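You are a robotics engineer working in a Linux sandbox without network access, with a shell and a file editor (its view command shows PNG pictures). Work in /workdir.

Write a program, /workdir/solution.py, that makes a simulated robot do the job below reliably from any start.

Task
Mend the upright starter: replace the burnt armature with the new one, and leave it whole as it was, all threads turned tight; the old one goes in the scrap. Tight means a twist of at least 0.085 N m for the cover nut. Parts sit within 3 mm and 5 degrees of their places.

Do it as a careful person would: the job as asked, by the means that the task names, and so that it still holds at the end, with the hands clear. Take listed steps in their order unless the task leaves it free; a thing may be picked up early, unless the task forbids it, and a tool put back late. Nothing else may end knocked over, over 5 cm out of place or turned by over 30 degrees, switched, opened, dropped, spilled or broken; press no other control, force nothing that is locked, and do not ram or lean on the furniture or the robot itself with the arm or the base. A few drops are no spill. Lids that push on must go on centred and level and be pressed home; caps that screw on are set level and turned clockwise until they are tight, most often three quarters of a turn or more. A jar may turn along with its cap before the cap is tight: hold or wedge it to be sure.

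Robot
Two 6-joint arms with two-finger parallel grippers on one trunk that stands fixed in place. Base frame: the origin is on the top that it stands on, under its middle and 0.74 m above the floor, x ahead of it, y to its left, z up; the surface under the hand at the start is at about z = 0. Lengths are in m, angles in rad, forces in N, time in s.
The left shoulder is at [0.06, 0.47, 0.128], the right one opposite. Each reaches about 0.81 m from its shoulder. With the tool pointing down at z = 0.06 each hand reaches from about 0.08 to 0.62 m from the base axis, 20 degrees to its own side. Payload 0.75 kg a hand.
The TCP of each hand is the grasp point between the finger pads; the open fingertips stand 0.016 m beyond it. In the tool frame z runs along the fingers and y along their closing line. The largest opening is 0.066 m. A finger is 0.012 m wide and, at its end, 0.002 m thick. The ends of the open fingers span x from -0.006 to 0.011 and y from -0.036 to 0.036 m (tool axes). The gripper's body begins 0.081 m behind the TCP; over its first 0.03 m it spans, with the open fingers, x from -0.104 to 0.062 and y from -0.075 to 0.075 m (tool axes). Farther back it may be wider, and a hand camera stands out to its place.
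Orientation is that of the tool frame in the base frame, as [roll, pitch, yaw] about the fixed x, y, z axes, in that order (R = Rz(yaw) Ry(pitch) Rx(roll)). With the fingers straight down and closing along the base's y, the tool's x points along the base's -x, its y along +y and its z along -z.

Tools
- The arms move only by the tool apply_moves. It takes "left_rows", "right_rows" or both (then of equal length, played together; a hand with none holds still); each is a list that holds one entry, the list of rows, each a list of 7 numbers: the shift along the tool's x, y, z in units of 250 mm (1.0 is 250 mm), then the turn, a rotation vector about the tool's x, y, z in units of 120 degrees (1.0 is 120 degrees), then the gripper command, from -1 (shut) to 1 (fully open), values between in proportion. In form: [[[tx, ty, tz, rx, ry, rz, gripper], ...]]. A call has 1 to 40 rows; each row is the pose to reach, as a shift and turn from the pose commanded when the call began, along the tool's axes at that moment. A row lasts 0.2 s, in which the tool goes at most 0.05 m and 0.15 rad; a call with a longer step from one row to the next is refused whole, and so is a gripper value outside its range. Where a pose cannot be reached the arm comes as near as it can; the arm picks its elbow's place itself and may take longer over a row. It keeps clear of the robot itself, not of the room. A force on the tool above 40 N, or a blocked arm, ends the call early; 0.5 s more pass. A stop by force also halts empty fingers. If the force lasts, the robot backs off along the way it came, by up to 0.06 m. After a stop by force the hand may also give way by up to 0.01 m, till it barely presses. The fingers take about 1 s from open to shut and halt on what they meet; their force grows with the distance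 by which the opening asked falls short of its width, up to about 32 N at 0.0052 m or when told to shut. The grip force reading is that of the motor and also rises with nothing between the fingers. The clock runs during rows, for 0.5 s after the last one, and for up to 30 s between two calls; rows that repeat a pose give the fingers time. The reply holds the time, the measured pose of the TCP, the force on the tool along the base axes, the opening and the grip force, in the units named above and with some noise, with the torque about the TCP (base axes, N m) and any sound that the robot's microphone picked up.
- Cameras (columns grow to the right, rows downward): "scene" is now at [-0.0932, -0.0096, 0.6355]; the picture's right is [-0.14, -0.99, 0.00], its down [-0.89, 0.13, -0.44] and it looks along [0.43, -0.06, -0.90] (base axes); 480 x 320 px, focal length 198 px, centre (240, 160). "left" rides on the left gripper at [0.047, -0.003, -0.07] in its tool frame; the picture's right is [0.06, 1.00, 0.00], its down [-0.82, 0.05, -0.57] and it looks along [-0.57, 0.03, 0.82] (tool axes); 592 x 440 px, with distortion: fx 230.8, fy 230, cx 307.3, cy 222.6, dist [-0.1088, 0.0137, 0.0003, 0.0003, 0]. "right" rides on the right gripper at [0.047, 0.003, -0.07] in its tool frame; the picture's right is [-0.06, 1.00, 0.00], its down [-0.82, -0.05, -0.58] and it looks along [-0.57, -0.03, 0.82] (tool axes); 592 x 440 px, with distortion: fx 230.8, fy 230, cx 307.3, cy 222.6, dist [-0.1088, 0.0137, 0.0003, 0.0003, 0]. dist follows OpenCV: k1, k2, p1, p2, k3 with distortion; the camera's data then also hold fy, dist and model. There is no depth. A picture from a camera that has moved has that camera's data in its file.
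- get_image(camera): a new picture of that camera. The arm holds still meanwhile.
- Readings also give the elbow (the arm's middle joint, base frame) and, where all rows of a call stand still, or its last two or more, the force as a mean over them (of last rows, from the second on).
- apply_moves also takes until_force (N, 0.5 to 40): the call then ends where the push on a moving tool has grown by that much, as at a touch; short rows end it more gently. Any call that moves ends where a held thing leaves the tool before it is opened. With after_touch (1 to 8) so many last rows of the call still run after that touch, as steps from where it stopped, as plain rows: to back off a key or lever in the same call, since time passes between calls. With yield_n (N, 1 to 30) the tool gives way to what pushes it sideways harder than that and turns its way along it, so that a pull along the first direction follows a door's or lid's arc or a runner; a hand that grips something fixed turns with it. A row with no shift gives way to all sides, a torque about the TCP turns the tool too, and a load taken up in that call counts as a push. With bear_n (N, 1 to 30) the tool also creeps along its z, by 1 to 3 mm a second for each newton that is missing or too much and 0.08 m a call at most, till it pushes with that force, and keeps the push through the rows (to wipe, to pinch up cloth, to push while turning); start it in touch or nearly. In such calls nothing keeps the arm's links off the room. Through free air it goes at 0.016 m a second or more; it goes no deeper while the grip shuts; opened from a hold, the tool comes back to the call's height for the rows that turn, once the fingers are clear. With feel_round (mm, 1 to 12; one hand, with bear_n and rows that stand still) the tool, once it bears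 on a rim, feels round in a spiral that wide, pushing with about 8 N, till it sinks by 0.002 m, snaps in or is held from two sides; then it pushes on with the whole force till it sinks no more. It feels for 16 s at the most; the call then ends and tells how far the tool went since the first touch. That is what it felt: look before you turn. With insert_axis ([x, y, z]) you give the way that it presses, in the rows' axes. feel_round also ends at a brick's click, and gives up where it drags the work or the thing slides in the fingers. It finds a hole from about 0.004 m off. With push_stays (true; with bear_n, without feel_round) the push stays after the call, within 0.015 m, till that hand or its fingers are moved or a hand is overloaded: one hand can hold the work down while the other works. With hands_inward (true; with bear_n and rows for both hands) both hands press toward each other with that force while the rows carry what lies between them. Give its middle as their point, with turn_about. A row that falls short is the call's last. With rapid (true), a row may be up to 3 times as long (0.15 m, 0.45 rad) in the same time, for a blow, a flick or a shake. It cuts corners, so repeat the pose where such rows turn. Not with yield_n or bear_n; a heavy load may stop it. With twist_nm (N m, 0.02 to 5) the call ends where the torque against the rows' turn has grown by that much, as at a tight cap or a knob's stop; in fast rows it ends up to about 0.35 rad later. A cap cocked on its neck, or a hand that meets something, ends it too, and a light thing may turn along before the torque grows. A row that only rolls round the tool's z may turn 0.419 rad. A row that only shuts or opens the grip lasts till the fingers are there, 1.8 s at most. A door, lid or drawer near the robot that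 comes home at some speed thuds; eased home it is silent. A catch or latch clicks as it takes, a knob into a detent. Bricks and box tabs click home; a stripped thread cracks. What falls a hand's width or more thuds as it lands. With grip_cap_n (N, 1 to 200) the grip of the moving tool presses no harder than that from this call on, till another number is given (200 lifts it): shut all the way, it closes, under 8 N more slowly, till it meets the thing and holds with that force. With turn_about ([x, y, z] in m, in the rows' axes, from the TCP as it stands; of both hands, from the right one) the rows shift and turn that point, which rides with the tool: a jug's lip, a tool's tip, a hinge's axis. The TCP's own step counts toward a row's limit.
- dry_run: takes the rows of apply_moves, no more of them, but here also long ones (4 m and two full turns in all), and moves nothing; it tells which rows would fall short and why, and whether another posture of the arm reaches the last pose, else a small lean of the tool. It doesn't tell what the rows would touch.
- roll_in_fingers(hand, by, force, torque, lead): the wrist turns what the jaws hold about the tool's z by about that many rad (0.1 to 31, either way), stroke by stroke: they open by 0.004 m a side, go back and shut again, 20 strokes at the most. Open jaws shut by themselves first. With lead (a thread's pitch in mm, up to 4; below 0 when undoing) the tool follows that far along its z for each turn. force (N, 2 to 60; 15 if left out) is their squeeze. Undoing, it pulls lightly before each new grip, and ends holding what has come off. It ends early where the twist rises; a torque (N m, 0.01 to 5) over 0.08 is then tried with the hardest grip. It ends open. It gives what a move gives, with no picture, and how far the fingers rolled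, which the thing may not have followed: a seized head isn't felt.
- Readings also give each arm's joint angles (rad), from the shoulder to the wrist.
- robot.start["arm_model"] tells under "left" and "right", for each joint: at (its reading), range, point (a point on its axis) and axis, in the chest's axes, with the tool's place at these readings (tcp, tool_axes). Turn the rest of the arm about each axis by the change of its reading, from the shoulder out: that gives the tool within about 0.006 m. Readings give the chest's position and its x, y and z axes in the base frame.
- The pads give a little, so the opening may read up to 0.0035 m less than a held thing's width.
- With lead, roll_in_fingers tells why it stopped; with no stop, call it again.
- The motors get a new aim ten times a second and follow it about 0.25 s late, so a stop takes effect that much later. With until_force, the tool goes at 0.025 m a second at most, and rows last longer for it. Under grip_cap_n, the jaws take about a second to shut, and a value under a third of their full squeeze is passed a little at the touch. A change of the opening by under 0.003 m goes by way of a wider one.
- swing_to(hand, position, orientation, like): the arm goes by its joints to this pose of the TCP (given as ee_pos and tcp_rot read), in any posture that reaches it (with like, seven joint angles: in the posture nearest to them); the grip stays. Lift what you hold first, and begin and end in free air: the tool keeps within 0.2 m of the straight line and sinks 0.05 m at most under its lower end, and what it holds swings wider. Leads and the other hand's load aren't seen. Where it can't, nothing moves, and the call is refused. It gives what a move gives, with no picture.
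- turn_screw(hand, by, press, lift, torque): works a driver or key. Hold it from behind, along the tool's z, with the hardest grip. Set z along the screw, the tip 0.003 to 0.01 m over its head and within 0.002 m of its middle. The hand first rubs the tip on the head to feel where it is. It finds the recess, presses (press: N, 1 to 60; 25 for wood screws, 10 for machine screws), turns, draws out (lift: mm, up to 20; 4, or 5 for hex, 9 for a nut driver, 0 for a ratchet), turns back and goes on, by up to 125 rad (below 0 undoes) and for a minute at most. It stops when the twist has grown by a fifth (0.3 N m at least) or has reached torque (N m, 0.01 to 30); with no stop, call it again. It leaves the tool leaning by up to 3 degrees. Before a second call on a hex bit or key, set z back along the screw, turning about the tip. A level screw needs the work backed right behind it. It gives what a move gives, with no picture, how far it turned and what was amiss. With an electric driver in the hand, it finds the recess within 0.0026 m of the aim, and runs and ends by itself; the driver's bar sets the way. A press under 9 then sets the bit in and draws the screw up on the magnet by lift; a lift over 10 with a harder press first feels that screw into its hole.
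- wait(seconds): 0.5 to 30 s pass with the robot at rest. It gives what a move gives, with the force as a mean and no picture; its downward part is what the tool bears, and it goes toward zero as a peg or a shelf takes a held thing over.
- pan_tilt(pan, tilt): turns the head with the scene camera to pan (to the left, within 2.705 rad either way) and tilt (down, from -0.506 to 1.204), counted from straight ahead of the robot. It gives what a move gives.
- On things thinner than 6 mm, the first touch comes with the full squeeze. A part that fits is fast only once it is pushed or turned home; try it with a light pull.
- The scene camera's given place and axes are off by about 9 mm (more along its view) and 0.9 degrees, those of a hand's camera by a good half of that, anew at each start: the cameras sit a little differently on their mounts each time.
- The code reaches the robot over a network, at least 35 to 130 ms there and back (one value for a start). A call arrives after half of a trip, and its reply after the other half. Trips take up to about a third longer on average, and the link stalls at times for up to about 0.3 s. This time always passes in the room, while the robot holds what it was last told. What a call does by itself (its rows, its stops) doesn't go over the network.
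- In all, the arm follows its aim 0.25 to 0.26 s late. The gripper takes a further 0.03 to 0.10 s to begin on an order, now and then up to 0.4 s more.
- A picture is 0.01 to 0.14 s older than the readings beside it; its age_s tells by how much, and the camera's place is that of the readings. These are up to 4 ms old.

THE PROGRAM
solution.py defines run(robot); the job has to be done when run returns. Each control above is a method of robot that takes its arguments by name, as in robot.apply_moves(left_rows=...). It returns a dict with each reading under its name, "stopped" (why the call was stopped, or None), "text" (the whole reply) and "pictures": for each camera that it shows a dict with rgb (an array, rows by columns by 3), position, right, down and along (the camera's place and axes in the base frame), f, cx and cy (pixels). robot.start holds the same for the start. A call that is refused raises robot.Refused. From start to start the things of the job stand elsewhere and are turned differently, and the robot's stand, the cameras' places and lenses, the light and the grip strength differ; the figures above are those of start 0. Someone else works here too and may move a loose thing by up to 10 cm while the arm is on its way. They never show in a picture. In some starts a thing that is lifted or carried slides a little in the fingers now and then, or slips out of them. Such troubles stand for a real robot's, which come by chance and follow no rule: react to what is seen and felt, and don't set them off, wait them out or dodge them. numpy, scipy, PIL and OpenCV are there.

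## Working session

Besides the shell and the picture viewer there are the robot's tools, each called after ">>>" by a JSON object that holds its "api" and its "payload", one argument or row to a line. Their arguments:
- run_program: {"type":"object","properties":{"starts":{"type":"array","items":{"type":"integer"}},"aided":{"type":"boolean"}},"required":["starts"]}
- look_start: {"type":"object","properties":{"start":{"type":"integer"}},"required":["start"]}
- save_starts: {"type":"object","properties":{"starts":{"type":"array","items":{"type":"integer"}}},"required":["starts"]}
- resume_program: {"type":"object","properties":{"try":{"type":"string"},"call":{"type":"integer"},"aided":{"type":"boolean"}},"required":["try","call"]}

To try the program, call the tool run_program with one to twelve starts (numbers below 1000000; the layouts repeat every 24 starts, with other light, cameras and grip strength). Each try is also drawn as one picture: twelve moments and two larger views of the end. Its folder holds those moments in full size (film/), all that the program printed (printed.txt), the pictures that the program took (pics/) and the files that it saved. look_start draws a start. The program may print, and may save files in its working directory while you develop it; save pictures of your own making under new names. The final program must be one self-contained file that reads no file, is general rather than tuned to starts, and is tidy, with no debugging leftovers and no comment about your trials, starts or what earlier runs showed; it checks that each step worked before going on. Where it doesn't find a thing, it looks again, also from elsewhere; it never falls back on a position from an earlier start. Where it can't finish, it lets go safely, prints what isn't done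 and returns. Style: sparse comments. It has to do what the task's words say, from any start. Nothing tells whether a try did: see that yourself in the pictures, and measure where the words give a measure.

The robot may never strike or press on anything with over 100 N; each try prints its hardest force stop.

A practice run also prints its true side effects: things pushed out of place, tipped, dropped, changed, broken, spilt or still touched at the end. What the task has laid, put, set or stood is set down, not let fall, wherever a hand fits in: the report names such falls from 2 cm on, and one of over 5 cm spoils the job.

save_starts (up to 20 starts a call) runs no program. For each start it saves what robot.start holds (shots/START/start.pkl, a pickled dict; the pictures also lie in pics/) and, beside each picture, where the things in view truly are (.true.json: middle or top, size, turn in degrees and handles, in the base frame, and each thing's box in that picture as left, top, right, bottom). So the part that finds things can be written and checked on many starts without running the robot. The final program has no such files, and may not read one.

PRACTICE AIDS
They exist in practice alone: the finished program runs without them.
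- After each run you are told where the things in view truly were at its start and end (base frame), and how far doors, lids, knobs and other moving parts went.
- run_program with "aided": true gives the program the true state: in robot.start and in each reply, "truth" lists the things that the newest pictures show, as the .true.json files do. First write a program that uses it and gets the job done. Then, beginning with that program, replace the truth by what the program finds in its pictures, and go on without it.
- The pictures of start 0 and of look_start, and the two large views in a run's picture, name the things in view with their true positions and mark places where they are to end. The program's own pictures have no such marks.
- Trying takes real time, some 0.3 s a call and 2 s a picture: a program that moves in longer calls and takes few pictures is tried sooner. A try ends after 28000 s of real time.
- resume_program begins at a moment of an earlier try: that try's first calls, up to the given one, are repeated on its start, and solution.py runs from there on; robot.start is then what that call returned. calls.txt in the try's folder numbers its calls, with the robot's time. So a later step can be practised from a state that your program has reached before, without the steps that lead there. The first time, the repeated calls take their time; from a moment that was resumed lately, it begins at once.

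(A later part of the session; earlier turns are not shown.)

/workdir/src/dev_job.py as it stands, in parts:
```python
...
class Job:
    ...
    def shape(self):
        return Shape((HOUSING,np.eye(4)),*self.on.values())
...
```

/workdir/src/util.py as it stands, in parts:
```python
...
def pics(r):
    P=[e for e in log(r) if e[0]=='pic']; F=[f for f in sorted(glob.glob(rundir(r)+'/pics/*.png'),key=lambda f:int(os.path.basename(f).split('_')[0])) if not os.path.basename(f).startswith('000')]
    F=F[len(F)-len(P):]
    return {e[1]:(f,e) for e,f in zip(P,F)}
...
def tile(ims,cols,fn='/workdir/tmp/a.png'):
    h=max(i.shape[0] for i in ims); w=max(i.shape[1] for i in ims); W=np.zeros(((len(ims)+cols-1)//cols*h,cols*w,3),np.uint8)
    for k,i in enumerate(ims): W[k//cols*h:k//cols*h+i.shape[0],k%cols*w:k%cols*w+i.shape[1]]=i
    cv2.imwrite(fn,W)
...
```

>>> {"api": "resume_program", "payload": {
  "try": "009_start0",
  "call": 221,
  "aided": true
}}

```text
start 0: the program ran to its end; ended at 537 s after 84 calls; force stops 0; side effects: st burnt is still touched; picture: runs/011_start0/film.png
truly, at the start (base frame, m): starter housing middle [0.208, 0.123, 0.079], turned -69.0 degrees; starter can middle [0.208, 0.123, 0.086], turned -69.0 degrees; new armature middle [0.35, 0.058, 0.018], turned 170.0 degrees; brush plate middle [0.208, 0.123, 0.118], turned -69.0 degrees; starter end cover middle [0.208, 0.123, 0.134], turned -69.0 degrees; cover nut middle [0.196, 0.155, 0.152], turned -69.0 degrees; cover nut middle [0.221, 0.09, 0.152], turned -69.0 degrees; scrap top [0.275, -0.336, 0.004], turned -81.0 degrees; armature block middle [0.193, -0.132, 0.02], turned -69.0 degrees; starter leaflet middle [0.48, 0.024, 0.133], turned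 -89.0 degrees; pressure plate middle [0.363, 0.435, 0.032], turned -80.0 degrees; steel plate middle [0.223, 0.435, 0.021], turned -94.0 degrees; scrap tray middle [0.275, -0.336, 0.018], turned -81.0 degrees; ribbed plate rest middle [0.293, 0.505, 0.01], turned -90.0 degrees
truly, at the end (base frame, m): starter housing middle [0.208, 0.123, 0.079], turned -69.0 degrees; starter can middle [0.208, 0.123, 0.086], turned -69.0 degrees; new armature middle [0.35, 0.058, 0.018], turned 170.0 degrees; brush plate middle [0.122, 0.248, 0.008], turned -75.0 degrees; starter end cover middle [0.233, 0.283, 0.017], turned -70.0 degrees; cover nut middle [0.364, 0.286, 0.007], turned 60.0 degrees; cover nut middle [0.362, 0.234, 0.007], turned 60.0 degrees; burnt armature middle [0.209, 0.123, 0.104], turned -69.0 degrees; scrap top [0.275, -0.336, 0.004], turned -81.0 degrees; armature block middle [0.193, -0.132, 0.02], turned -69.0 degrees; starter leaflet middle [0.489, 0.019, 0.133], turned -91.0 degrees; steel plate middle [0.223, 0.435, 0.021], turned -94.0 degrees; pressure plate middle [0.363, 0.435, 0.032], turned -80.0 degrees; scrap tray middle [0.275, -0.336, 0.018], turned -81.0 degrees; ribbed plate rest middle [0.293, 0.505, 0.01], turned -90.0 degrees
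0.056])]
272 sight l share 0.72 m 2.8 [-0.99 -0.19 -0.24] [ 0.04 -0.05 -0.02]
274 sight l share 0.79 m 2.3 [ 0.02 -0.44 -0.44] [ 0.06 -0.02  0.01]
275 MARK old out
276 above [0, 0] 0 tip [-0.72  0.61 91.54] F [ 0.5  0.1 -4.6] T [-0.16, 0.0, -0.04] op 0.0212
277    down 52 tip [ 0.4  -0.97 78.92] F [ 1.8 -2.   0.6] T [0.09, -0.02, 0.01] op 0.0212
278    down 42 tip [-0.48 -0.64 69.14] F [ 0.2 -1.5  0. ] T [0.05, 0.02, -0.06] op 0.0212
279    down 32 tip [ 0.61 -0.4  59.58] F [ 0.4 -1.8  5.5] T [0.2, 0.06, -0.03] op 0.0212
280    down 22 tip [ 5.82 -0.25 59.56] F [ 0.1 -2.8 15.5] T [0.4, 0.08, 0.0] op 0.0212
282 above [2.5, 0] 0 tip [ 2.34  0.09 91.98] F [ 0.7 -3.9 -1.1] T [0.12, -0.03, 0.01] op 0.0212
283    down 52 tip [ 2.63 -0.86 78.89] F [ 1.3 -1.4  1.1] T [0.11, 0.03, -0.12] op 0.0212
284    down 42 tip [ 2.01 -0.02 68.92] F [ 1.4 -1.6  2.2] T [0.04, 0.11, -0.05] op 0.0212
285    down 32 tip [ 2.14  0.03 59.01] F [ 1.5 -1.2  0.4] T [0.09, 0.14, -0.09] op 0.0212
286    down 22 tip [ 1.    0.28 48.61] F [-0.1 -0.5  0.6] T [0.23, 0.05, 0.09] op 0.0212
287    down 10 tip [ 1.56  0.24 37.01] F [0.5 0.3 0.8] T [0.16, 0.08, -0.01] op 0.0212
288    down -2 tip [ 1.62  0.21 27.77] F [ 1.1 -2.4  9.3] T [0.34, 0.1, -0.01] op 0.0212
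290 above [0, 0] 3 tip [ 0.89 -1.45 92.94] F [ 2.1 -6.3 -1. ] T [0.13, -0.02, -0.01] op 0.0212
291    down 52 tip [-0.1  -1.24 79.03] F [-1.2 -2.2  0.4] T [0.1, 0.08, 0.07] op 0.0212
292    down 42 tip [-0.05 -1.16 68.94] F [-0.3 -0.8  0.9] T [0.04, 0.16, 0.04] op 0.0212
293    down 32 tip [-0.57 -1.13 59.24] F [ 0.  -1.5  0.6] T [0.15, -0.01, -0.1] op 0.0212
294    down 22 tip [ 0.26  0.59 48.58] F [ 1.  -1.8  0.7] T [0.11, -0.02, -0.1] op 0.0212
295    down 10 tip [ 0.08  0.71 38.17] F [ 2.9 -3.3  4.7] T [0.18, 0.26, -0.1] op 0.0212
296    down -2 tip [ 1.79  2.08 28.77] F [ 0.  -1.6  4.7] T [0.06, 0.01, -0.14] op 0.0212
298 above [0, 4] 0 tip [-0.5   2.75 91.26] F [ 1.6 -2.8 -2.7] T [0.07, 0.09, 0.04] op 0.0212
299    down 52 tip [-0.37  3.55 78.29] F [-1.1 -1.3  0.6] T [0.1, 0.04, 0.12] op 0.0212
300    down 42 tip [ 0.25  3.68 67.95] F [ 0.1 -2.4  1.5] T [0.07, 0.05, 0.1] op 0.0212
301    down 32 tip [-0.31  3.17 59.39] F [-1.5 -0.9  2. ] T [0.07, 0.1, 0.09] op 0.0212
302    down 22 tip [-0.73  1.36 48.8 ] F [-1.1 -1.5  1.6] T [0.15, 0.21, 0.06] op 0.0212
303    down 10 tip [-0.87  1.17 36.79] F [-1.4 -2.1  2.1] T [0.14, 0.18, 0.12] op 0.0212
304    down -2 tip [ 0.62  1.38 27.69] F [ 0.  -2.7  8.3] T [0.35, 0.13, 0.08] op 0.0212
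```

```bash
cd /workdir; head -26 runs/011_start0/printed.txt | cut -c1-180; python src/util.py 011 3 1.7 157,20,457,300 $(python - <<'E'
import sys; sys.path.insert(0,'src')
from util import *
print(*list(pics('011'))[-6:])
E
)
```

```text
224 sight l share 0.65 m 4.2 [-0.22 -0.02  0.05] [-0.12  0.14 -0.13]
227 plate gripped t 416.3 tip [  3.22  -0.13 118.65] err [-0.04 -0.2   0.65] [-0.17 -0.   -0.13] F [-0.1, -2.9, 0.4] T [0.16, -0.03, 0.05] op 0.0415 ff 31.8 q6 -0.00
start t 416.3 0.0415 [-0.1 -2.9  0.4] 228 inhand 0.56 [ 0.26 -0.27 -0.71] [ 0.42  0.94 -0.64]
waited t 421.3 0.0415 [ 0.4 -1.9 -0.3] 230 inhand 0.55 [ 0.26 -0.27 -0.67] [ 0.41  0.81 -0.63]
lift 0.003 t 423.0 0.0415 [-1.8  3.5 -3.4] 232 inhand 0.56 [ 0.19 -0.32 -0.62] [ 0.38  1.   -0.61]
lift 0.008 t 424.9 0.0415 [-0.4  1.1 -0.7] 234 inhand 0.56 [ 0.2  -0.32 -0.51] [ 0.31  0.68 -0.58]
lift 0.015 t 426.8 0.0415 [ 1.2 -1.7 -0.2] 236 inhand 0.55 [ 0.24 -0.29  0.01] [ 0.16 -0.26 -0.63]
lift 0.03 t 429.2 0.0415 [ 1.4 -3.3 -0.1] 238 inhand 0.56 [ 0.21 -0.32 -0.08] [ 0.14  0.01 -0.59]
lift 0.055 t 432.1 0.0415 [ 1.8 -4.  -0.6] 240 inhand 0.57 [ 0.23 -0.3  -0.11] [ 0.13 -0.07 -0.61]
waited t 436.1 0.0415 [ 1.5 -2.6 -0.1] 242 inhand 0.58 [ 0.23 -0.31 -0.1 ] [ 0.13 -0.12 -0.6 ]
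waited t 439.9 0.0415 [ 1.8 -2.8 -0.3] 244 inhand 0.58 [ 0.23 -0.31 -0.09] [ 0.11 -0.1  -0.59]
waited t 443.9 0.0415 [ 1.8 -3.5  0. ] 246 inhand 0.58 [ 0.23 -0.31 -0.08] [ 0.12 -0.13 -0.58]
moved t 450.2 0.0415 [ 1.9 -3.6 -1.5] 250 inhand 0.59 [ 0.2  -0.27 -0.5 ] [ 0.25  0.69 -0.58]
low t 452.6 0.0415 [ 1.3  1.9 -3. ] 252 inhand 0.57 [ 0.16 -0.32 -0.04] [ 0.17 -0.04 -0.57]
253 put t 455.8 tip [-144.    -34.03    8.3 ] err [ 0.29 -1.9  -0.35] [-0.11  0.02 -0.11] F [2.4, -2.3, 1.8] T [0.24, 0.03, -0.03] op 0.0415 ff 32.3 q6 0.02
[([0.122, 0.248, 0.008], -75.0, 0, [0.084, 0.052, 0.016])]
261 sight l share 0.63 m 1.1 [-0.27  0.17  0.22] [-0.11  0.    0.02]
261 MARK plate off
265 arm gripped t 474.3 tip [  2.61   0.32 118.96] err [ 0.11  0.55 -0.04] [-0.23 -0.14 -0.04] F [1.3, -1.9, 0.6] T [-0.02, -0.03, -0.01] op 0.0212 ff 31.7 q6 -0.00
267 lift t 476.0 tip [  0.6    0.3  124.92] err [-0.7   1.68 -4.05] [0.64 0.27 0.02] F [-1.3, 4.0, -6.4] T [-0.21, 0.0, -0.04] op 0.0212 ff 31.7 q6 0.00
268 lift t 478.4 tip [  0.31  -0.   154.13] err [-1.07  1.77 -4.83] [ 0.88  0.33 -0.07] F [-0.7, 1.6, -4.2] T [0.07, -0.04, 0.01] op 0.0212 ff 32.3 q6 -0.00
269 lift t 481.7 tip [  2.     1.69 208.4 ] err [ 1.1   0.83 -5.56] [0.88 0.23 0.17] F [2.8, -5.3, -2.0] T [0.0, 0.07, -0.08] op 0.0212 ff 32.1 q6 0.00
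[([0.211, 0.123, 0.175], -69.0, 2, [0.037, 0.037, 0.114])] [([0.208, 0.123, 0.086], -68.0, 0, [0.052, 0.052, 0.056])]
272 sight l share 0.72 m 2.8 [-0.99 -0.19 -0.24] [ 0.04 -0.05 -0.02]
274 sight l share 0.79 m 2.3 [ 0.02 -0.44 -0.44] [ 0.06 -0.02  0.01]
275 MARK old out
```

View /workdir/tmp/a.png

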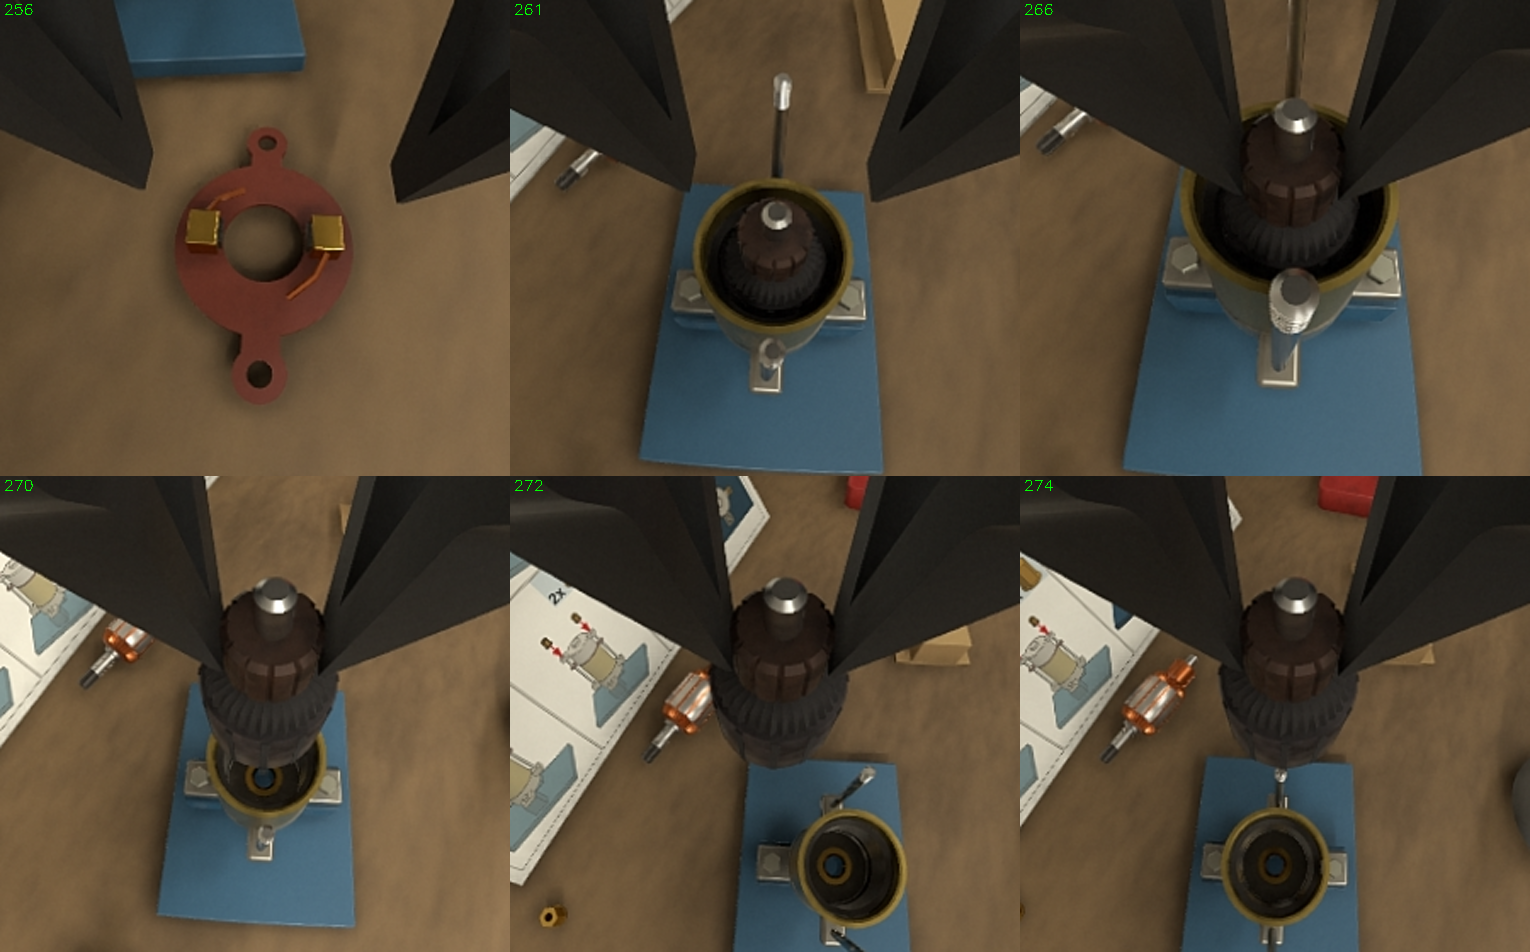

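```bash
cd /workdir; ls runs/006_start0/film; python - <<'E'
import cv2,glob,numpy as np,sys
sys.path.insert(0,'src'); from util import *
F=sorted(glob.glob('runs/006_start0/film/*.png')); ims=[]
for f in F[2:8]:
    im=cv2.imread(f); h,w=im.shape[:2]; im=im[:int(h*.62),:int(w*.55)]; im=(255*(im/255)**.6).astype(np.uint8); ims.append(cv2.resize(im,None,fx=500/im.shape[1],fy=500/im.shape[1],interpolation=cv2.INTER_CUBIC))
print(h,w); tile(ims,3)
E
```

```text
00_0s.png
01_5s.png
02_19s.png
03_25s.png
04_32s.png
05_41s.png
06_54s.png
07_60s.png
08_65s.png
09_127s.png
10_258s.png
11_258s.png
400 640
```

View /workdir/tmp/a.png

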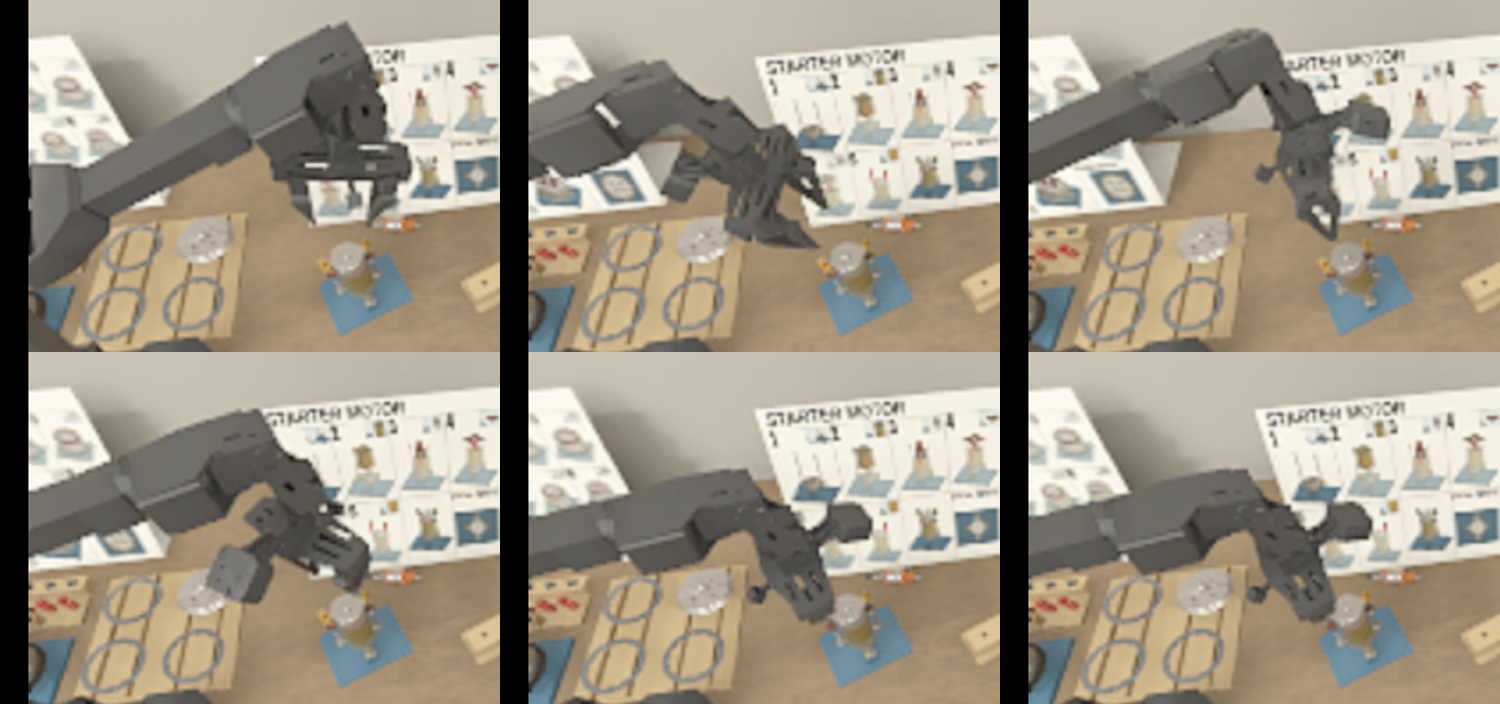

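```bash
cd /workdir; ls; ls src runs; wc -l src/*.py; cat src/mk.sh; cat src/a_base.py
```

```text
__pycache__
pics
runs
shots
solution.py
src
start0
tmp
tools
runs:
003_start0
004_start0
005_start1
005_start19
005_start3
005_start6
006_start0
007_start0
008_start0
009_start0
010_start0
011_start0

src:
a_base.py
b_shape.py
c_view.py
d_arm.py
dev_job.py
e1.py
e2.py
e3.py
e4.py
e5.py
e6.py
mk.sh
st.py
state.py
t0.py
t1.py
t2.py
util.py
   88 src/a_base.py
  176 src/b_shape.py
  150 src/c_view.py
  252 src/d_arm.py
  109 src/dev_job.py
   17 src/e1.py
   20 src/e2.py
   27 src/e3.py
   25 src/e4.py
   32 src/e5.py
   29 src/e6.py
    4 src/st.py
    1 src/state.py
   16 src/t0.py
   26 src/t1.py
   20 src/t2.py
   25 src/util.py
 1017 total
#!/bin/bash
cd /workdir/src; cat a_base.py b_shape.py c_view.py d_arm.py dev_job.py "$@" > ../solution.py; python -m py_compile ../solution.py
"""Replace the burnt armature of the upright starter.

Poses are 4x4 matrices in the base frame; shapes are drawn in millimetres.
"""
import cv2
import numpy as np
from scipy.linalg import block_diag
from scipy.spatial.transform import Rotation

MM = 0.001
DEG = np.pi / 180
X, Y, Z = np.eye(3)
DOWN = np.diag([-1.0, 1.0, -1.0])


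class Trouble(Exception):
    """A step did not work."""


# ---------------------------------------------------------------- geometry

def rot(v):
    return cv2.Rodrigues(np.array(v, float))[0]


def rotvec(R):
    return Rotation.from_matrix(R).as_rotvec()


def pose(t=(0, 0, 0), R=np.eye(3)):
    T = np.eye(4)
    T[:3, :3], T[:3, 3] = R, t
    return T


def inv(T):
    return pose(-T[:3, :3].T @ T[:3, 3], T[:3, :3].T)


def apply(T, points):
    return np.asarray(points) @ T[:3, :3].T + T[:3, 3]


def nudge(T, d):
    """T shifted by d[:3] and turned about its origin by d[3:], in the outer frame."""
    return pose(T[:3, 3] + d[:3], rot(d[3:]) @ T[:3, :3])


def gap(A, B):
    """The nudge that takes A to B."""
    return np.r_[B[:3, 3] - A[:3, 3], rotvec(B[:3, :3] @ A[:3, :3].T)]


def raised(T, height):
    return pose(height * Z) @ T


def spin(angle):
    return pose(R=rot(angle * Z))


def heading(v):
    return np.arctan2(v[1], v[0])


def wrap(angle, period=2 * np.pi):
    return (angle + period / 2) % period - period / 2


def norm(v):
    return np.linalg.norm(v, axis=-1)


def root(covariance):
    values, vectors = np.linalg.eigh(covariance)
    return vectors * np.sqrt(np.maximum(values, 1e-14))


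def spread(shift, turn):
    """Covariance of a nudge from its standard deviations."""
    return np.diag(np.r_[np.ones(3) * shift, np.ones(3) * turn] ** 2)


def turned(covariance, R):
    B = block_diag(R, R)
    return B @ covariance @ B.T
```

```bash
cd /workdir/src; cat b_shape.py c_view.py
```

```text
# ---------------------------------------------------------------- shapes

class Shape:
    """Convex solids that hide things, edges to be matched and patches of colour."""

    def __init__(self, *parts):
        self.solids, self.edges, self.sides, self.patches = [], [], [], []
        for shape, T in parts:
            R, t = T[:3, :3], T[:3, 3]
            self.solids += [(N @ R.T, d + N @ R.T @ t) for N, d in shape.solids]
            self.edges += [(apply(T, P), D @ R.T) for P, D in shape.edges]
            self.sides += [(apply(T, P), R @ axis, r) for P, axis, r in shape.sides]
            self.patches += [(apply(T, P), colour, w) for P, colour, w in shape.patches]

    def ring(self, r, z, x=0, y=0):
        n = int(12 + 1.8 * r)
        a = (np.arange(n) + 0.5) * 2 * np.pi / n
        radial = np.c_[np.cos(a), np.sin(a), 0 * a]
        self.edges.append(((r * radial + [x, y, z]) * MM, np.cross(Z, radial)))

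    def line(self, a, b, pitch=6):
        a, b = np.array(a, float), np.array(b, float)
        n = max(2, int(norm(b - a) / pitch))
        t = np.arange(1, n + 1)[:, None] / (n + 1)
        self.edges.append(((a + t * (b - a)) * MM, np.tile((b - a) / norm(b - a), (n, 1))))

    def cylinder(self, r, z0, z1, x=0, y=0, r1=None, edges="bts", pitch=4):
        """edges: which of the bottom rim, top rim and sides show."""
        r1 = r if r1 is None else r1
        a = np.arange(20) * np.pi / 10
        N = np.c_[np.cos(a), np.sin(a), np.full(20, (r - r1) / (z1 - z0))]
        d = np.r_[N @ [x, y, z0] + 0.985 * r - 0.15, z1 - 0.2, -z0 - 0.2]
        self.solids.append((np.vstack([N, Z, -Z]), d * MM))
        if "b" in edges:
            self.ring(r, z0, x, y)
        if "t" in edges:
            self.ring(r1, z1, x, y)
        if "s" in edges:
            z = np.linspace(z0, z1, max(2, int((z1 - z0) / pitch)) + 2)[1:-1]
            self.sides.append((np.c_[0 * z + x, 0 * z + y, z] * MM, Z, r * MM))

    def prism(self, corners, z0, z1, edges="bts", pitch=6):
        corners = np.array(corners, float)
        following = np.roll(corners, -1, 0)
        N = np.cross(np.c_[following - corners, np.zeros(len(corners))], Z)
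        N /= norm(N)[:, None]
        d = np.r_[(N[:, :2] * corners).sum(1), z1, -z0] - 0.2
        self.solids.append((np.vstack([N, Z, -Z]), d * MM))
        for a, b in zip(corners, following):
            for key, ends in (("b", ([*a, z0], [*b, z0])), ("t", ([*a, z1], [*b, z1])),
                              ("s", ([*a, z0], [*a, z1]))):
                if key in edges:
                    self.line(*ends, pitch)

    def box(self, xs, ys, z0, z1, **options):
        (x0, x1), (y0, y1) = sorted(xs), sorted(ys)
        self.prism([(x0, y0), (x1, y0), (x1, y1), (x0, y1)], z0, z1, **options)

    def patch(self, colour, points, weight=1.0):
        self.patches.append((np.array(points, float).reshape(-1, 3) * MM, colour, weight))

    def outline(self, eye):
        """Points on all edges, with their directions, for an eye at this place."""
        edges = list(self.edges)
        for P, axis, r in self.sides:
            out = eye - P[0]
            out = out - axis * (out @ axis)
            cos = min(r / norm(out), 1)
            out /= norm(out)
            for sign in (-1, 1):
                radial = cos * out + sign * np.sqrt(1 - cos * cos) * np.cross(axis, out)
                edges.append((P + r * radial, np.tile(axis, (len(P), 1))))
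        return np.vstack([e[0] for e in edges]), np.vstack([e[1] for e in edges])

    def hides(self, eye, points):
        hidden = np.zeros(len(points), bool)
        rays = points - eye
        for N, d in self.solids:
            rate = rays @ N.T
            t = (d - N @ eye) / np.where(abs(rate) < 1e-12, 1e-12, rate)
            hidden |= np.where(rate < 0, t, 0).max(1) < np.where(rate >= 0, t, 1).min(1).clip(max=1)
        return hidden


def lattice(xs, ys, zs):
    return np.stack(np.meshgrid(xs, ys, zs), -1).reshape(-1, 3)


def circle(r, z, n=12, x=0):
    a = np.arange(n) * 2 * np.pi / n
    return np.c_[x + r * np.cos(a), r * np.sin(a), np.full(n, z)]


STUD_X, STUD_TOP = 35, 157
PLATE_Z, COVER_Z, NUT_Z, ARMATURE_Z = 114, 117, 145, 28


def housing_shape():
    s = Shape()
    s.box((-75, 75), (-58, 58), 0, 10.5, edges="bt")
    s.cylinder(26, 35, 57.5, edges="bs")
    s.cylinder(26, 57.5, PLATE_Z)
    for k in (-1, 1):
        s.cylinder(2.4, 56, STUD_TOP, x=k * STUD_X, edges="s", pitch=5)
        s.box((-9.7, 9.7), (k * 20, k * 50), 34, 44)
        s.box((-11.3, 11.3), (k * 29, k * 52), 10.5, 34)
        s.box((k * 20, k * 41.6), (-6.4, 6.4), 46, 56)
    grid = lattice(np.arange(-98, 99, 7), np.arange(-80.5, 81, 7), 10.6)
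    inside = (abs(grid[:, 0]) < 75) & (abs(grid[:, 1]) < 58)
    s.patch("blue", grid[inside], 0.3)
    s.patch("blue", grid[~inside], -0.3)
    return s


def plate_shape():
    s = Shape()
    s.cylinder(26, 0, 3, edges="bt")
    s.ring(12.5, 3)
    for k in (-1, 1):
        s.box((-5, 5), (k * 13, k * 21.4), 3, 12, edges="t", pitch=2.5)
        s.cylinder(6.8, 0, 3, x=k * STUD_X, edges="bt")
        s.box((k * 24, k * 31), (-4.9, 4.9), 0, 3, edges="t")
    return s


def cover_shape():
    s = Shape()
    s.cylinder(26, 0, 26)
    s.cylinder(26, 26, 28, r1=24, edges="t")
    s.cylinder(9, 28, 32.5)
    s.cylinder(9, 32.5, 34, r1=7.5, edges="t")
    for k in (-1, 1):
        s.cylinder(7, 20, 28, x=k * STUD_X)
        s.box((k * 24, k * 31), (-5.5, 5.5), 20, 28, edges="bt")
    return s


def nut_shape(flats=True):
    s = Shape()
    s.cylinder(7, 0, 1.3, edges="b")
    if flats:
        s.prism(circle(6.35, 0, 6)[:, :2], 1.3, 14, edges="t", pitch=1.2)
    else:
        s.cylinder(5.9, 1.3, 14, edges="")
    s.ring(2.7, 14)
    s.patch("brass", circle(4.6, 14), 1.5)
    return s


def armature_shape():
    s = Shape()
    s.cylinder(5, 0, 12, pitch=3)
    s.cylinder(5, 12, 30, edges="s", pitch=3)
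    s.cylinder(12, 34, 43, r1=18, edges="")
    s.cylinder(18.2, 43, 78.5, pitch=3)
    s.cylinder(18, 78.5, 87, r1=12, edges="")
    s.cylinder(10.5, 87, 103, edges="ts", pitch=2.5)
    s.cylinder(3.8, 103, 113.5, edges="ts", pitch=2.5)
    return s


def finger_shape(opening):
    s = Shape()
    for k in (-1, 1):
        def at(x, y, z):
            return x, k * (y + opening / 2 / MM), z
        s.line(at(-3.4, 0.45, 11), at(-22.8, 5.9, -42), 3.5)
        s.line(at(7, 0, 16.65), at(-1.5, -0.15, 16.35), 1.5)
        s.line(at(9.4, 1.4, 13.8), at(14.4, 11.8, -10.6), 2.5)
    return s


HOUSING, PLATE, COVER = housing_shape(), plate_shape(), cover_shape()
NUT, ROUND_NUT, ARMATURE = nut_shape(), nut_shape(flats=False), armature_shape()


# ---------------------------------------------------------------- pictures

class Picture:
    def __init__(self, data):
        self.rgb = np.ascontiguousarray(data["rgb"])
        self.size = np.array(self.rgb.shape[1::-1])
        self.f = np.array([data["f"], data.get("fy", data["f"])])
        self.centre = np.array([data["cx"], data["cy"]])
        self.dist = np.array(data.get("dist", np.zeros(5)), float)
        u, _, v = np.linalg.svd(np.array([data["right"], data["down"], data["along"]]).T)
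        self.camera = pose(data["position"], u @ v)
        r, g, b = self.rgb.astype(np.float32).transpose(2, 0, 1)
        self.tones = cv2.GaussianBlur(np.dstack([0.3 * r + 0.59 * g + 0.11 * b, b - r, g - (r + b) / 2]), (0, 0), 0.6)
        self.blocked = np.zeros(self.rgb.shape[:2], np.uint8)
        self.blockers = Shape()
        self.maps = {}

    def project(self, P):
        depth = np.maximum(P[..., 2], 1e-3)
        x, y = (P[..., 0] / depth).clip(-2.5, 2.5), (P[..., 1] / depth).clip(-2.5, 2.5)
        k1, k2, p1, p2, k3 = self.dist
        r = x * x + y * y
        d = 1 + r * (k1 + r * (k2 + r * k3))
        return np.stack([x * d + 2 * p1 * x * y + p2 * (r + 2 * x * x),
                         y * d + p1 * (r + 2 * y * y) + 2 * p2 * x * y], -1) * self.f + self.centre

    def block_fingers(self, mount, opening):
        hull = np.array([(-3, -0.6, 17.5), (10, -0.6, 17.5), (-3, 3, 17.5), (10, 3, 17.5), (-25, 5.5, -45),
                         (-25, 25, -45), (15.5, 13.5, -12), (21, 26, -45), (21, 5.5, -45)]) * MM
        for k in (-1, 1):
            ends = apply(inv(mount), (hull + opening / 2 * Y) * [1, k, 1])
            cv2.fillConvexPoly(self.blocked, cv2.convexHull(self.project(ends).astype(np.int32)), 1)
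        self.blocked = cv2.dilate(self.blocked, np.ones((7, 7), np.uint8))

    def shows(self, P):
        uv = self.project(P)
        u, v = uv.clip(0, self.size - 1).round().astype(int).T
        inside = ((uv > 4) & (uv < self.size - 5)).all(1) & (P[:, 2] > 0.02)
        return inside & (self.blocked[v, u] == 0) & ~self.blockers.hides(np.zeros(3), P)

    def contour(self, shape, T):
        """Visible edge points of a shape at T (camera frame), their pixels and normals."""
        eye = inv(T)[:3, 3]
        P, D = shape.outline(eye)
        Q = apply(T, P)
        uv = self.project(Q)
        along = self.project(apply(T, P + 1e-4 * D)) - uv
        length = norm(along)
        ok = self.shows(Q) & (length * Q[:, 2] > 0.25e-4 * self.f[0])
        ok[ok] = ~shape.hides(eye, P[ok])
        return Q[ok], uv[ok], along[ok, ::-1] * [1, -1] / length[ok, None]

    def slopes(self, P, origin, normals):
        """Pixels along the normals per unit of nudge about origin."""
        uv = self.project(P)
        g = np.stack([((self.project(P + 1e-5 * e) - uv) * normals).sum(1) for e in (X, Y, Z)], 1) / 1e-5
        return np.c_[g, np.cross(P - origin, g)]

    def ridges(self, uv, normals, reach):
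        """Offsets and strengths of the edges that cross each normal."""
        s = np.arange(-reach - 1, reach + 1.01, 0.5)
        profile = 0
        for k in (-1, 0, 1):
            at = (uv + k * normals[:, ::-1] * [-1, 1])[:, None] + s[:, None] * normals[:, None]
            profile = profile + cv2.remap(self.tones, at.astype(np.float32), None, cv2.INTER_CUBIC,
                                          borderMode=cv2.BORDER_REPLICATE) / 3
        m = norm(profile[:, 2:] - profile[:, :-2])
        a, b, c = m[:, :-2], m[:, 1:-1], m[:, 2:]
        peak = (b >= c) & (b > a)
        offset = s[2:-2] + 0.25 * (a - c) / np.minimum(a - 2 * b + c, -1e-6) * peak
        return offset, peak * ((b - 2.5) / 10).clip(0, 2) ** 0.7

    def colour(self, name):
        """How far each pixel is of this colour, from -1 to 1."""
        if name not in self.maps:
            r, g, b = np.log(cv2.GaussianBlur(self.rgb, (0, 0), 0.8).astype(np.float32) + 8).transpose(2, 0, 1)
            value = {"blue": b - r - 0.1,
                     "brass": np.minimum(g - b - 0.62, 0.55 - (r - g)),
                     "red": r - g - 0.55,
                     "grey": 0.25 - abs(r - b - 0.1)}[name]
            self.maps[name] = (5 * value).clip(-1, 1) * (1 - self.blocked)
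        return self.maps[name]

    def edge_maps(self):
        """Edge strength for eight directions of the normal."""
        if "edges" not in self.maps:
            gx, gy = (cv2.Sobel(self.tones, cv2.CV_32F, *d, scale=1 / 8) for d in ((1, 0), (0, 1)))
            m = np.stack([norm(gx * np.cos(a) + gy * np.sin(a)) for a in np.arange(8, dtype=np.float32) * np.pi / 8])
            whole = np.sqrt(m[0] ** 2 + m[4] ** 2) + 1e-3
            self.maps["edges"] = ((m / whole) ** 6 - 0.25) * whole / (whole + 6) * (1 - self.blocked)
        return self.maps["edges"]


def seek(picture, shape, T, covariance, tries=300):
    """Coarse search for a shape near T (camera frame), by edges and colours."""
    L = root(covariance)
    rng = np.random.default_rng(0)
    mean, scatter = np.zeros(6), np.eye(6)
    for _ in range(14):
        here = nudge(T, L @ mean)
        P, _, normals = picture.contour(shape, here)
        if len(P) < 6:
            break
        reach = np.sqrt(np.mean(norm(picture.slopes(P, here[:3, 3], normals) @ L @ root(scatter)) ** 2))
        bins = np.round(heading(normals.T) * 8 / np.pi).astype(int) % 8
        terms = [(P[bins == k], picture.edge_maps()[k], 2.0) for k in set(bins)]
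        for Q, colour, weight in shape.patches:
            hidden = shape.hides(inv(here)[:3, 3], Q)
            terms.append((apply(here, Q[~hidden]), picture.colour(colour), weight))
        ys = mean + rng.standard_normal((tries, 6)) @ root(scatter).T
        ds = ys @ L.T
        Rs = Rotation.from_rotvec(ds[:, 3:]).as_matrix()
        score = -0.5 * (ys ** 2).sum(1)
        for Q, image, weight in terms:
            if len(Q):
                local = apply(inv(here), Q) @ T[:3, :3].T
                uv = picture.project(local @ Rs.transpose(0, 2, 1) + (T[:3, 3] + ds[:, :3])[:, None])
                soft = cv2.GaussianBlur(image, (0, 0), float(np.clip(0.3 * reach, 0.6, 6)))
                score += weight * cv2.remap(soft, uv.astype(np.float32), None, cv2.INTER_LINEAR).sum(1)
        best = ys[np.argsort(-score)[:tries // 10]]
        mean, scatter = best.mean(0), 1.3 * np.cov(best.T) + 0.15 * scatter
        if reach < 1:
            break
    return nudge(T, L @ mean)


def refine(picture, shape, T, covariance, start=None, widths=(2.5, 1.8, 1.2, 0.8, 0.6)):
    """Fit a shape's edges. Gives pose, covariance and how well they match, from 0 to 1."""
    L = root(covariance)
    y = np.zeros(6) if start is None else np.linalg.solve(L, gap(T, start))
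    H, share = np.eye(6), 0.0
    for width in widths:
        here = nudge(T, L @ y)
        P, uv, normals = picture.contour(shape, here)
        if len(P) < 6:
            return T, covariance, 0.0
        J = picture.slopes(P, here[:3, 3], normals) @ L
        offset, strength = picture.ridges(uv, normals, np.ceil(2.5 * width + 1))
        y0 = y
        for _ in range(4):
            miss = offset - (J @ (y - y0))[:, None]
            p = strength * np.exp(-0.5 * (miss / width) ** 2)
            total = p.sum(1) + 0.25
            weight = p.sum(1) / total / max(width, 0.9) ** 2
            H = np.eye(6) + J.T @ (weight[:, None] * J)
            y = y + np.linalg.solve(H, J.T @ ((p * miss).sum(1) / total / max(width, 0.9) ** 2) - y)
        share = np.mean((strength.clip(0, 1) * np.exp(-0.5 * (miss / 0.6) ** 2)).max(1))
    return nudge(T, L @ y), L @ np.linalg.inv(H) @ L.T, share
```

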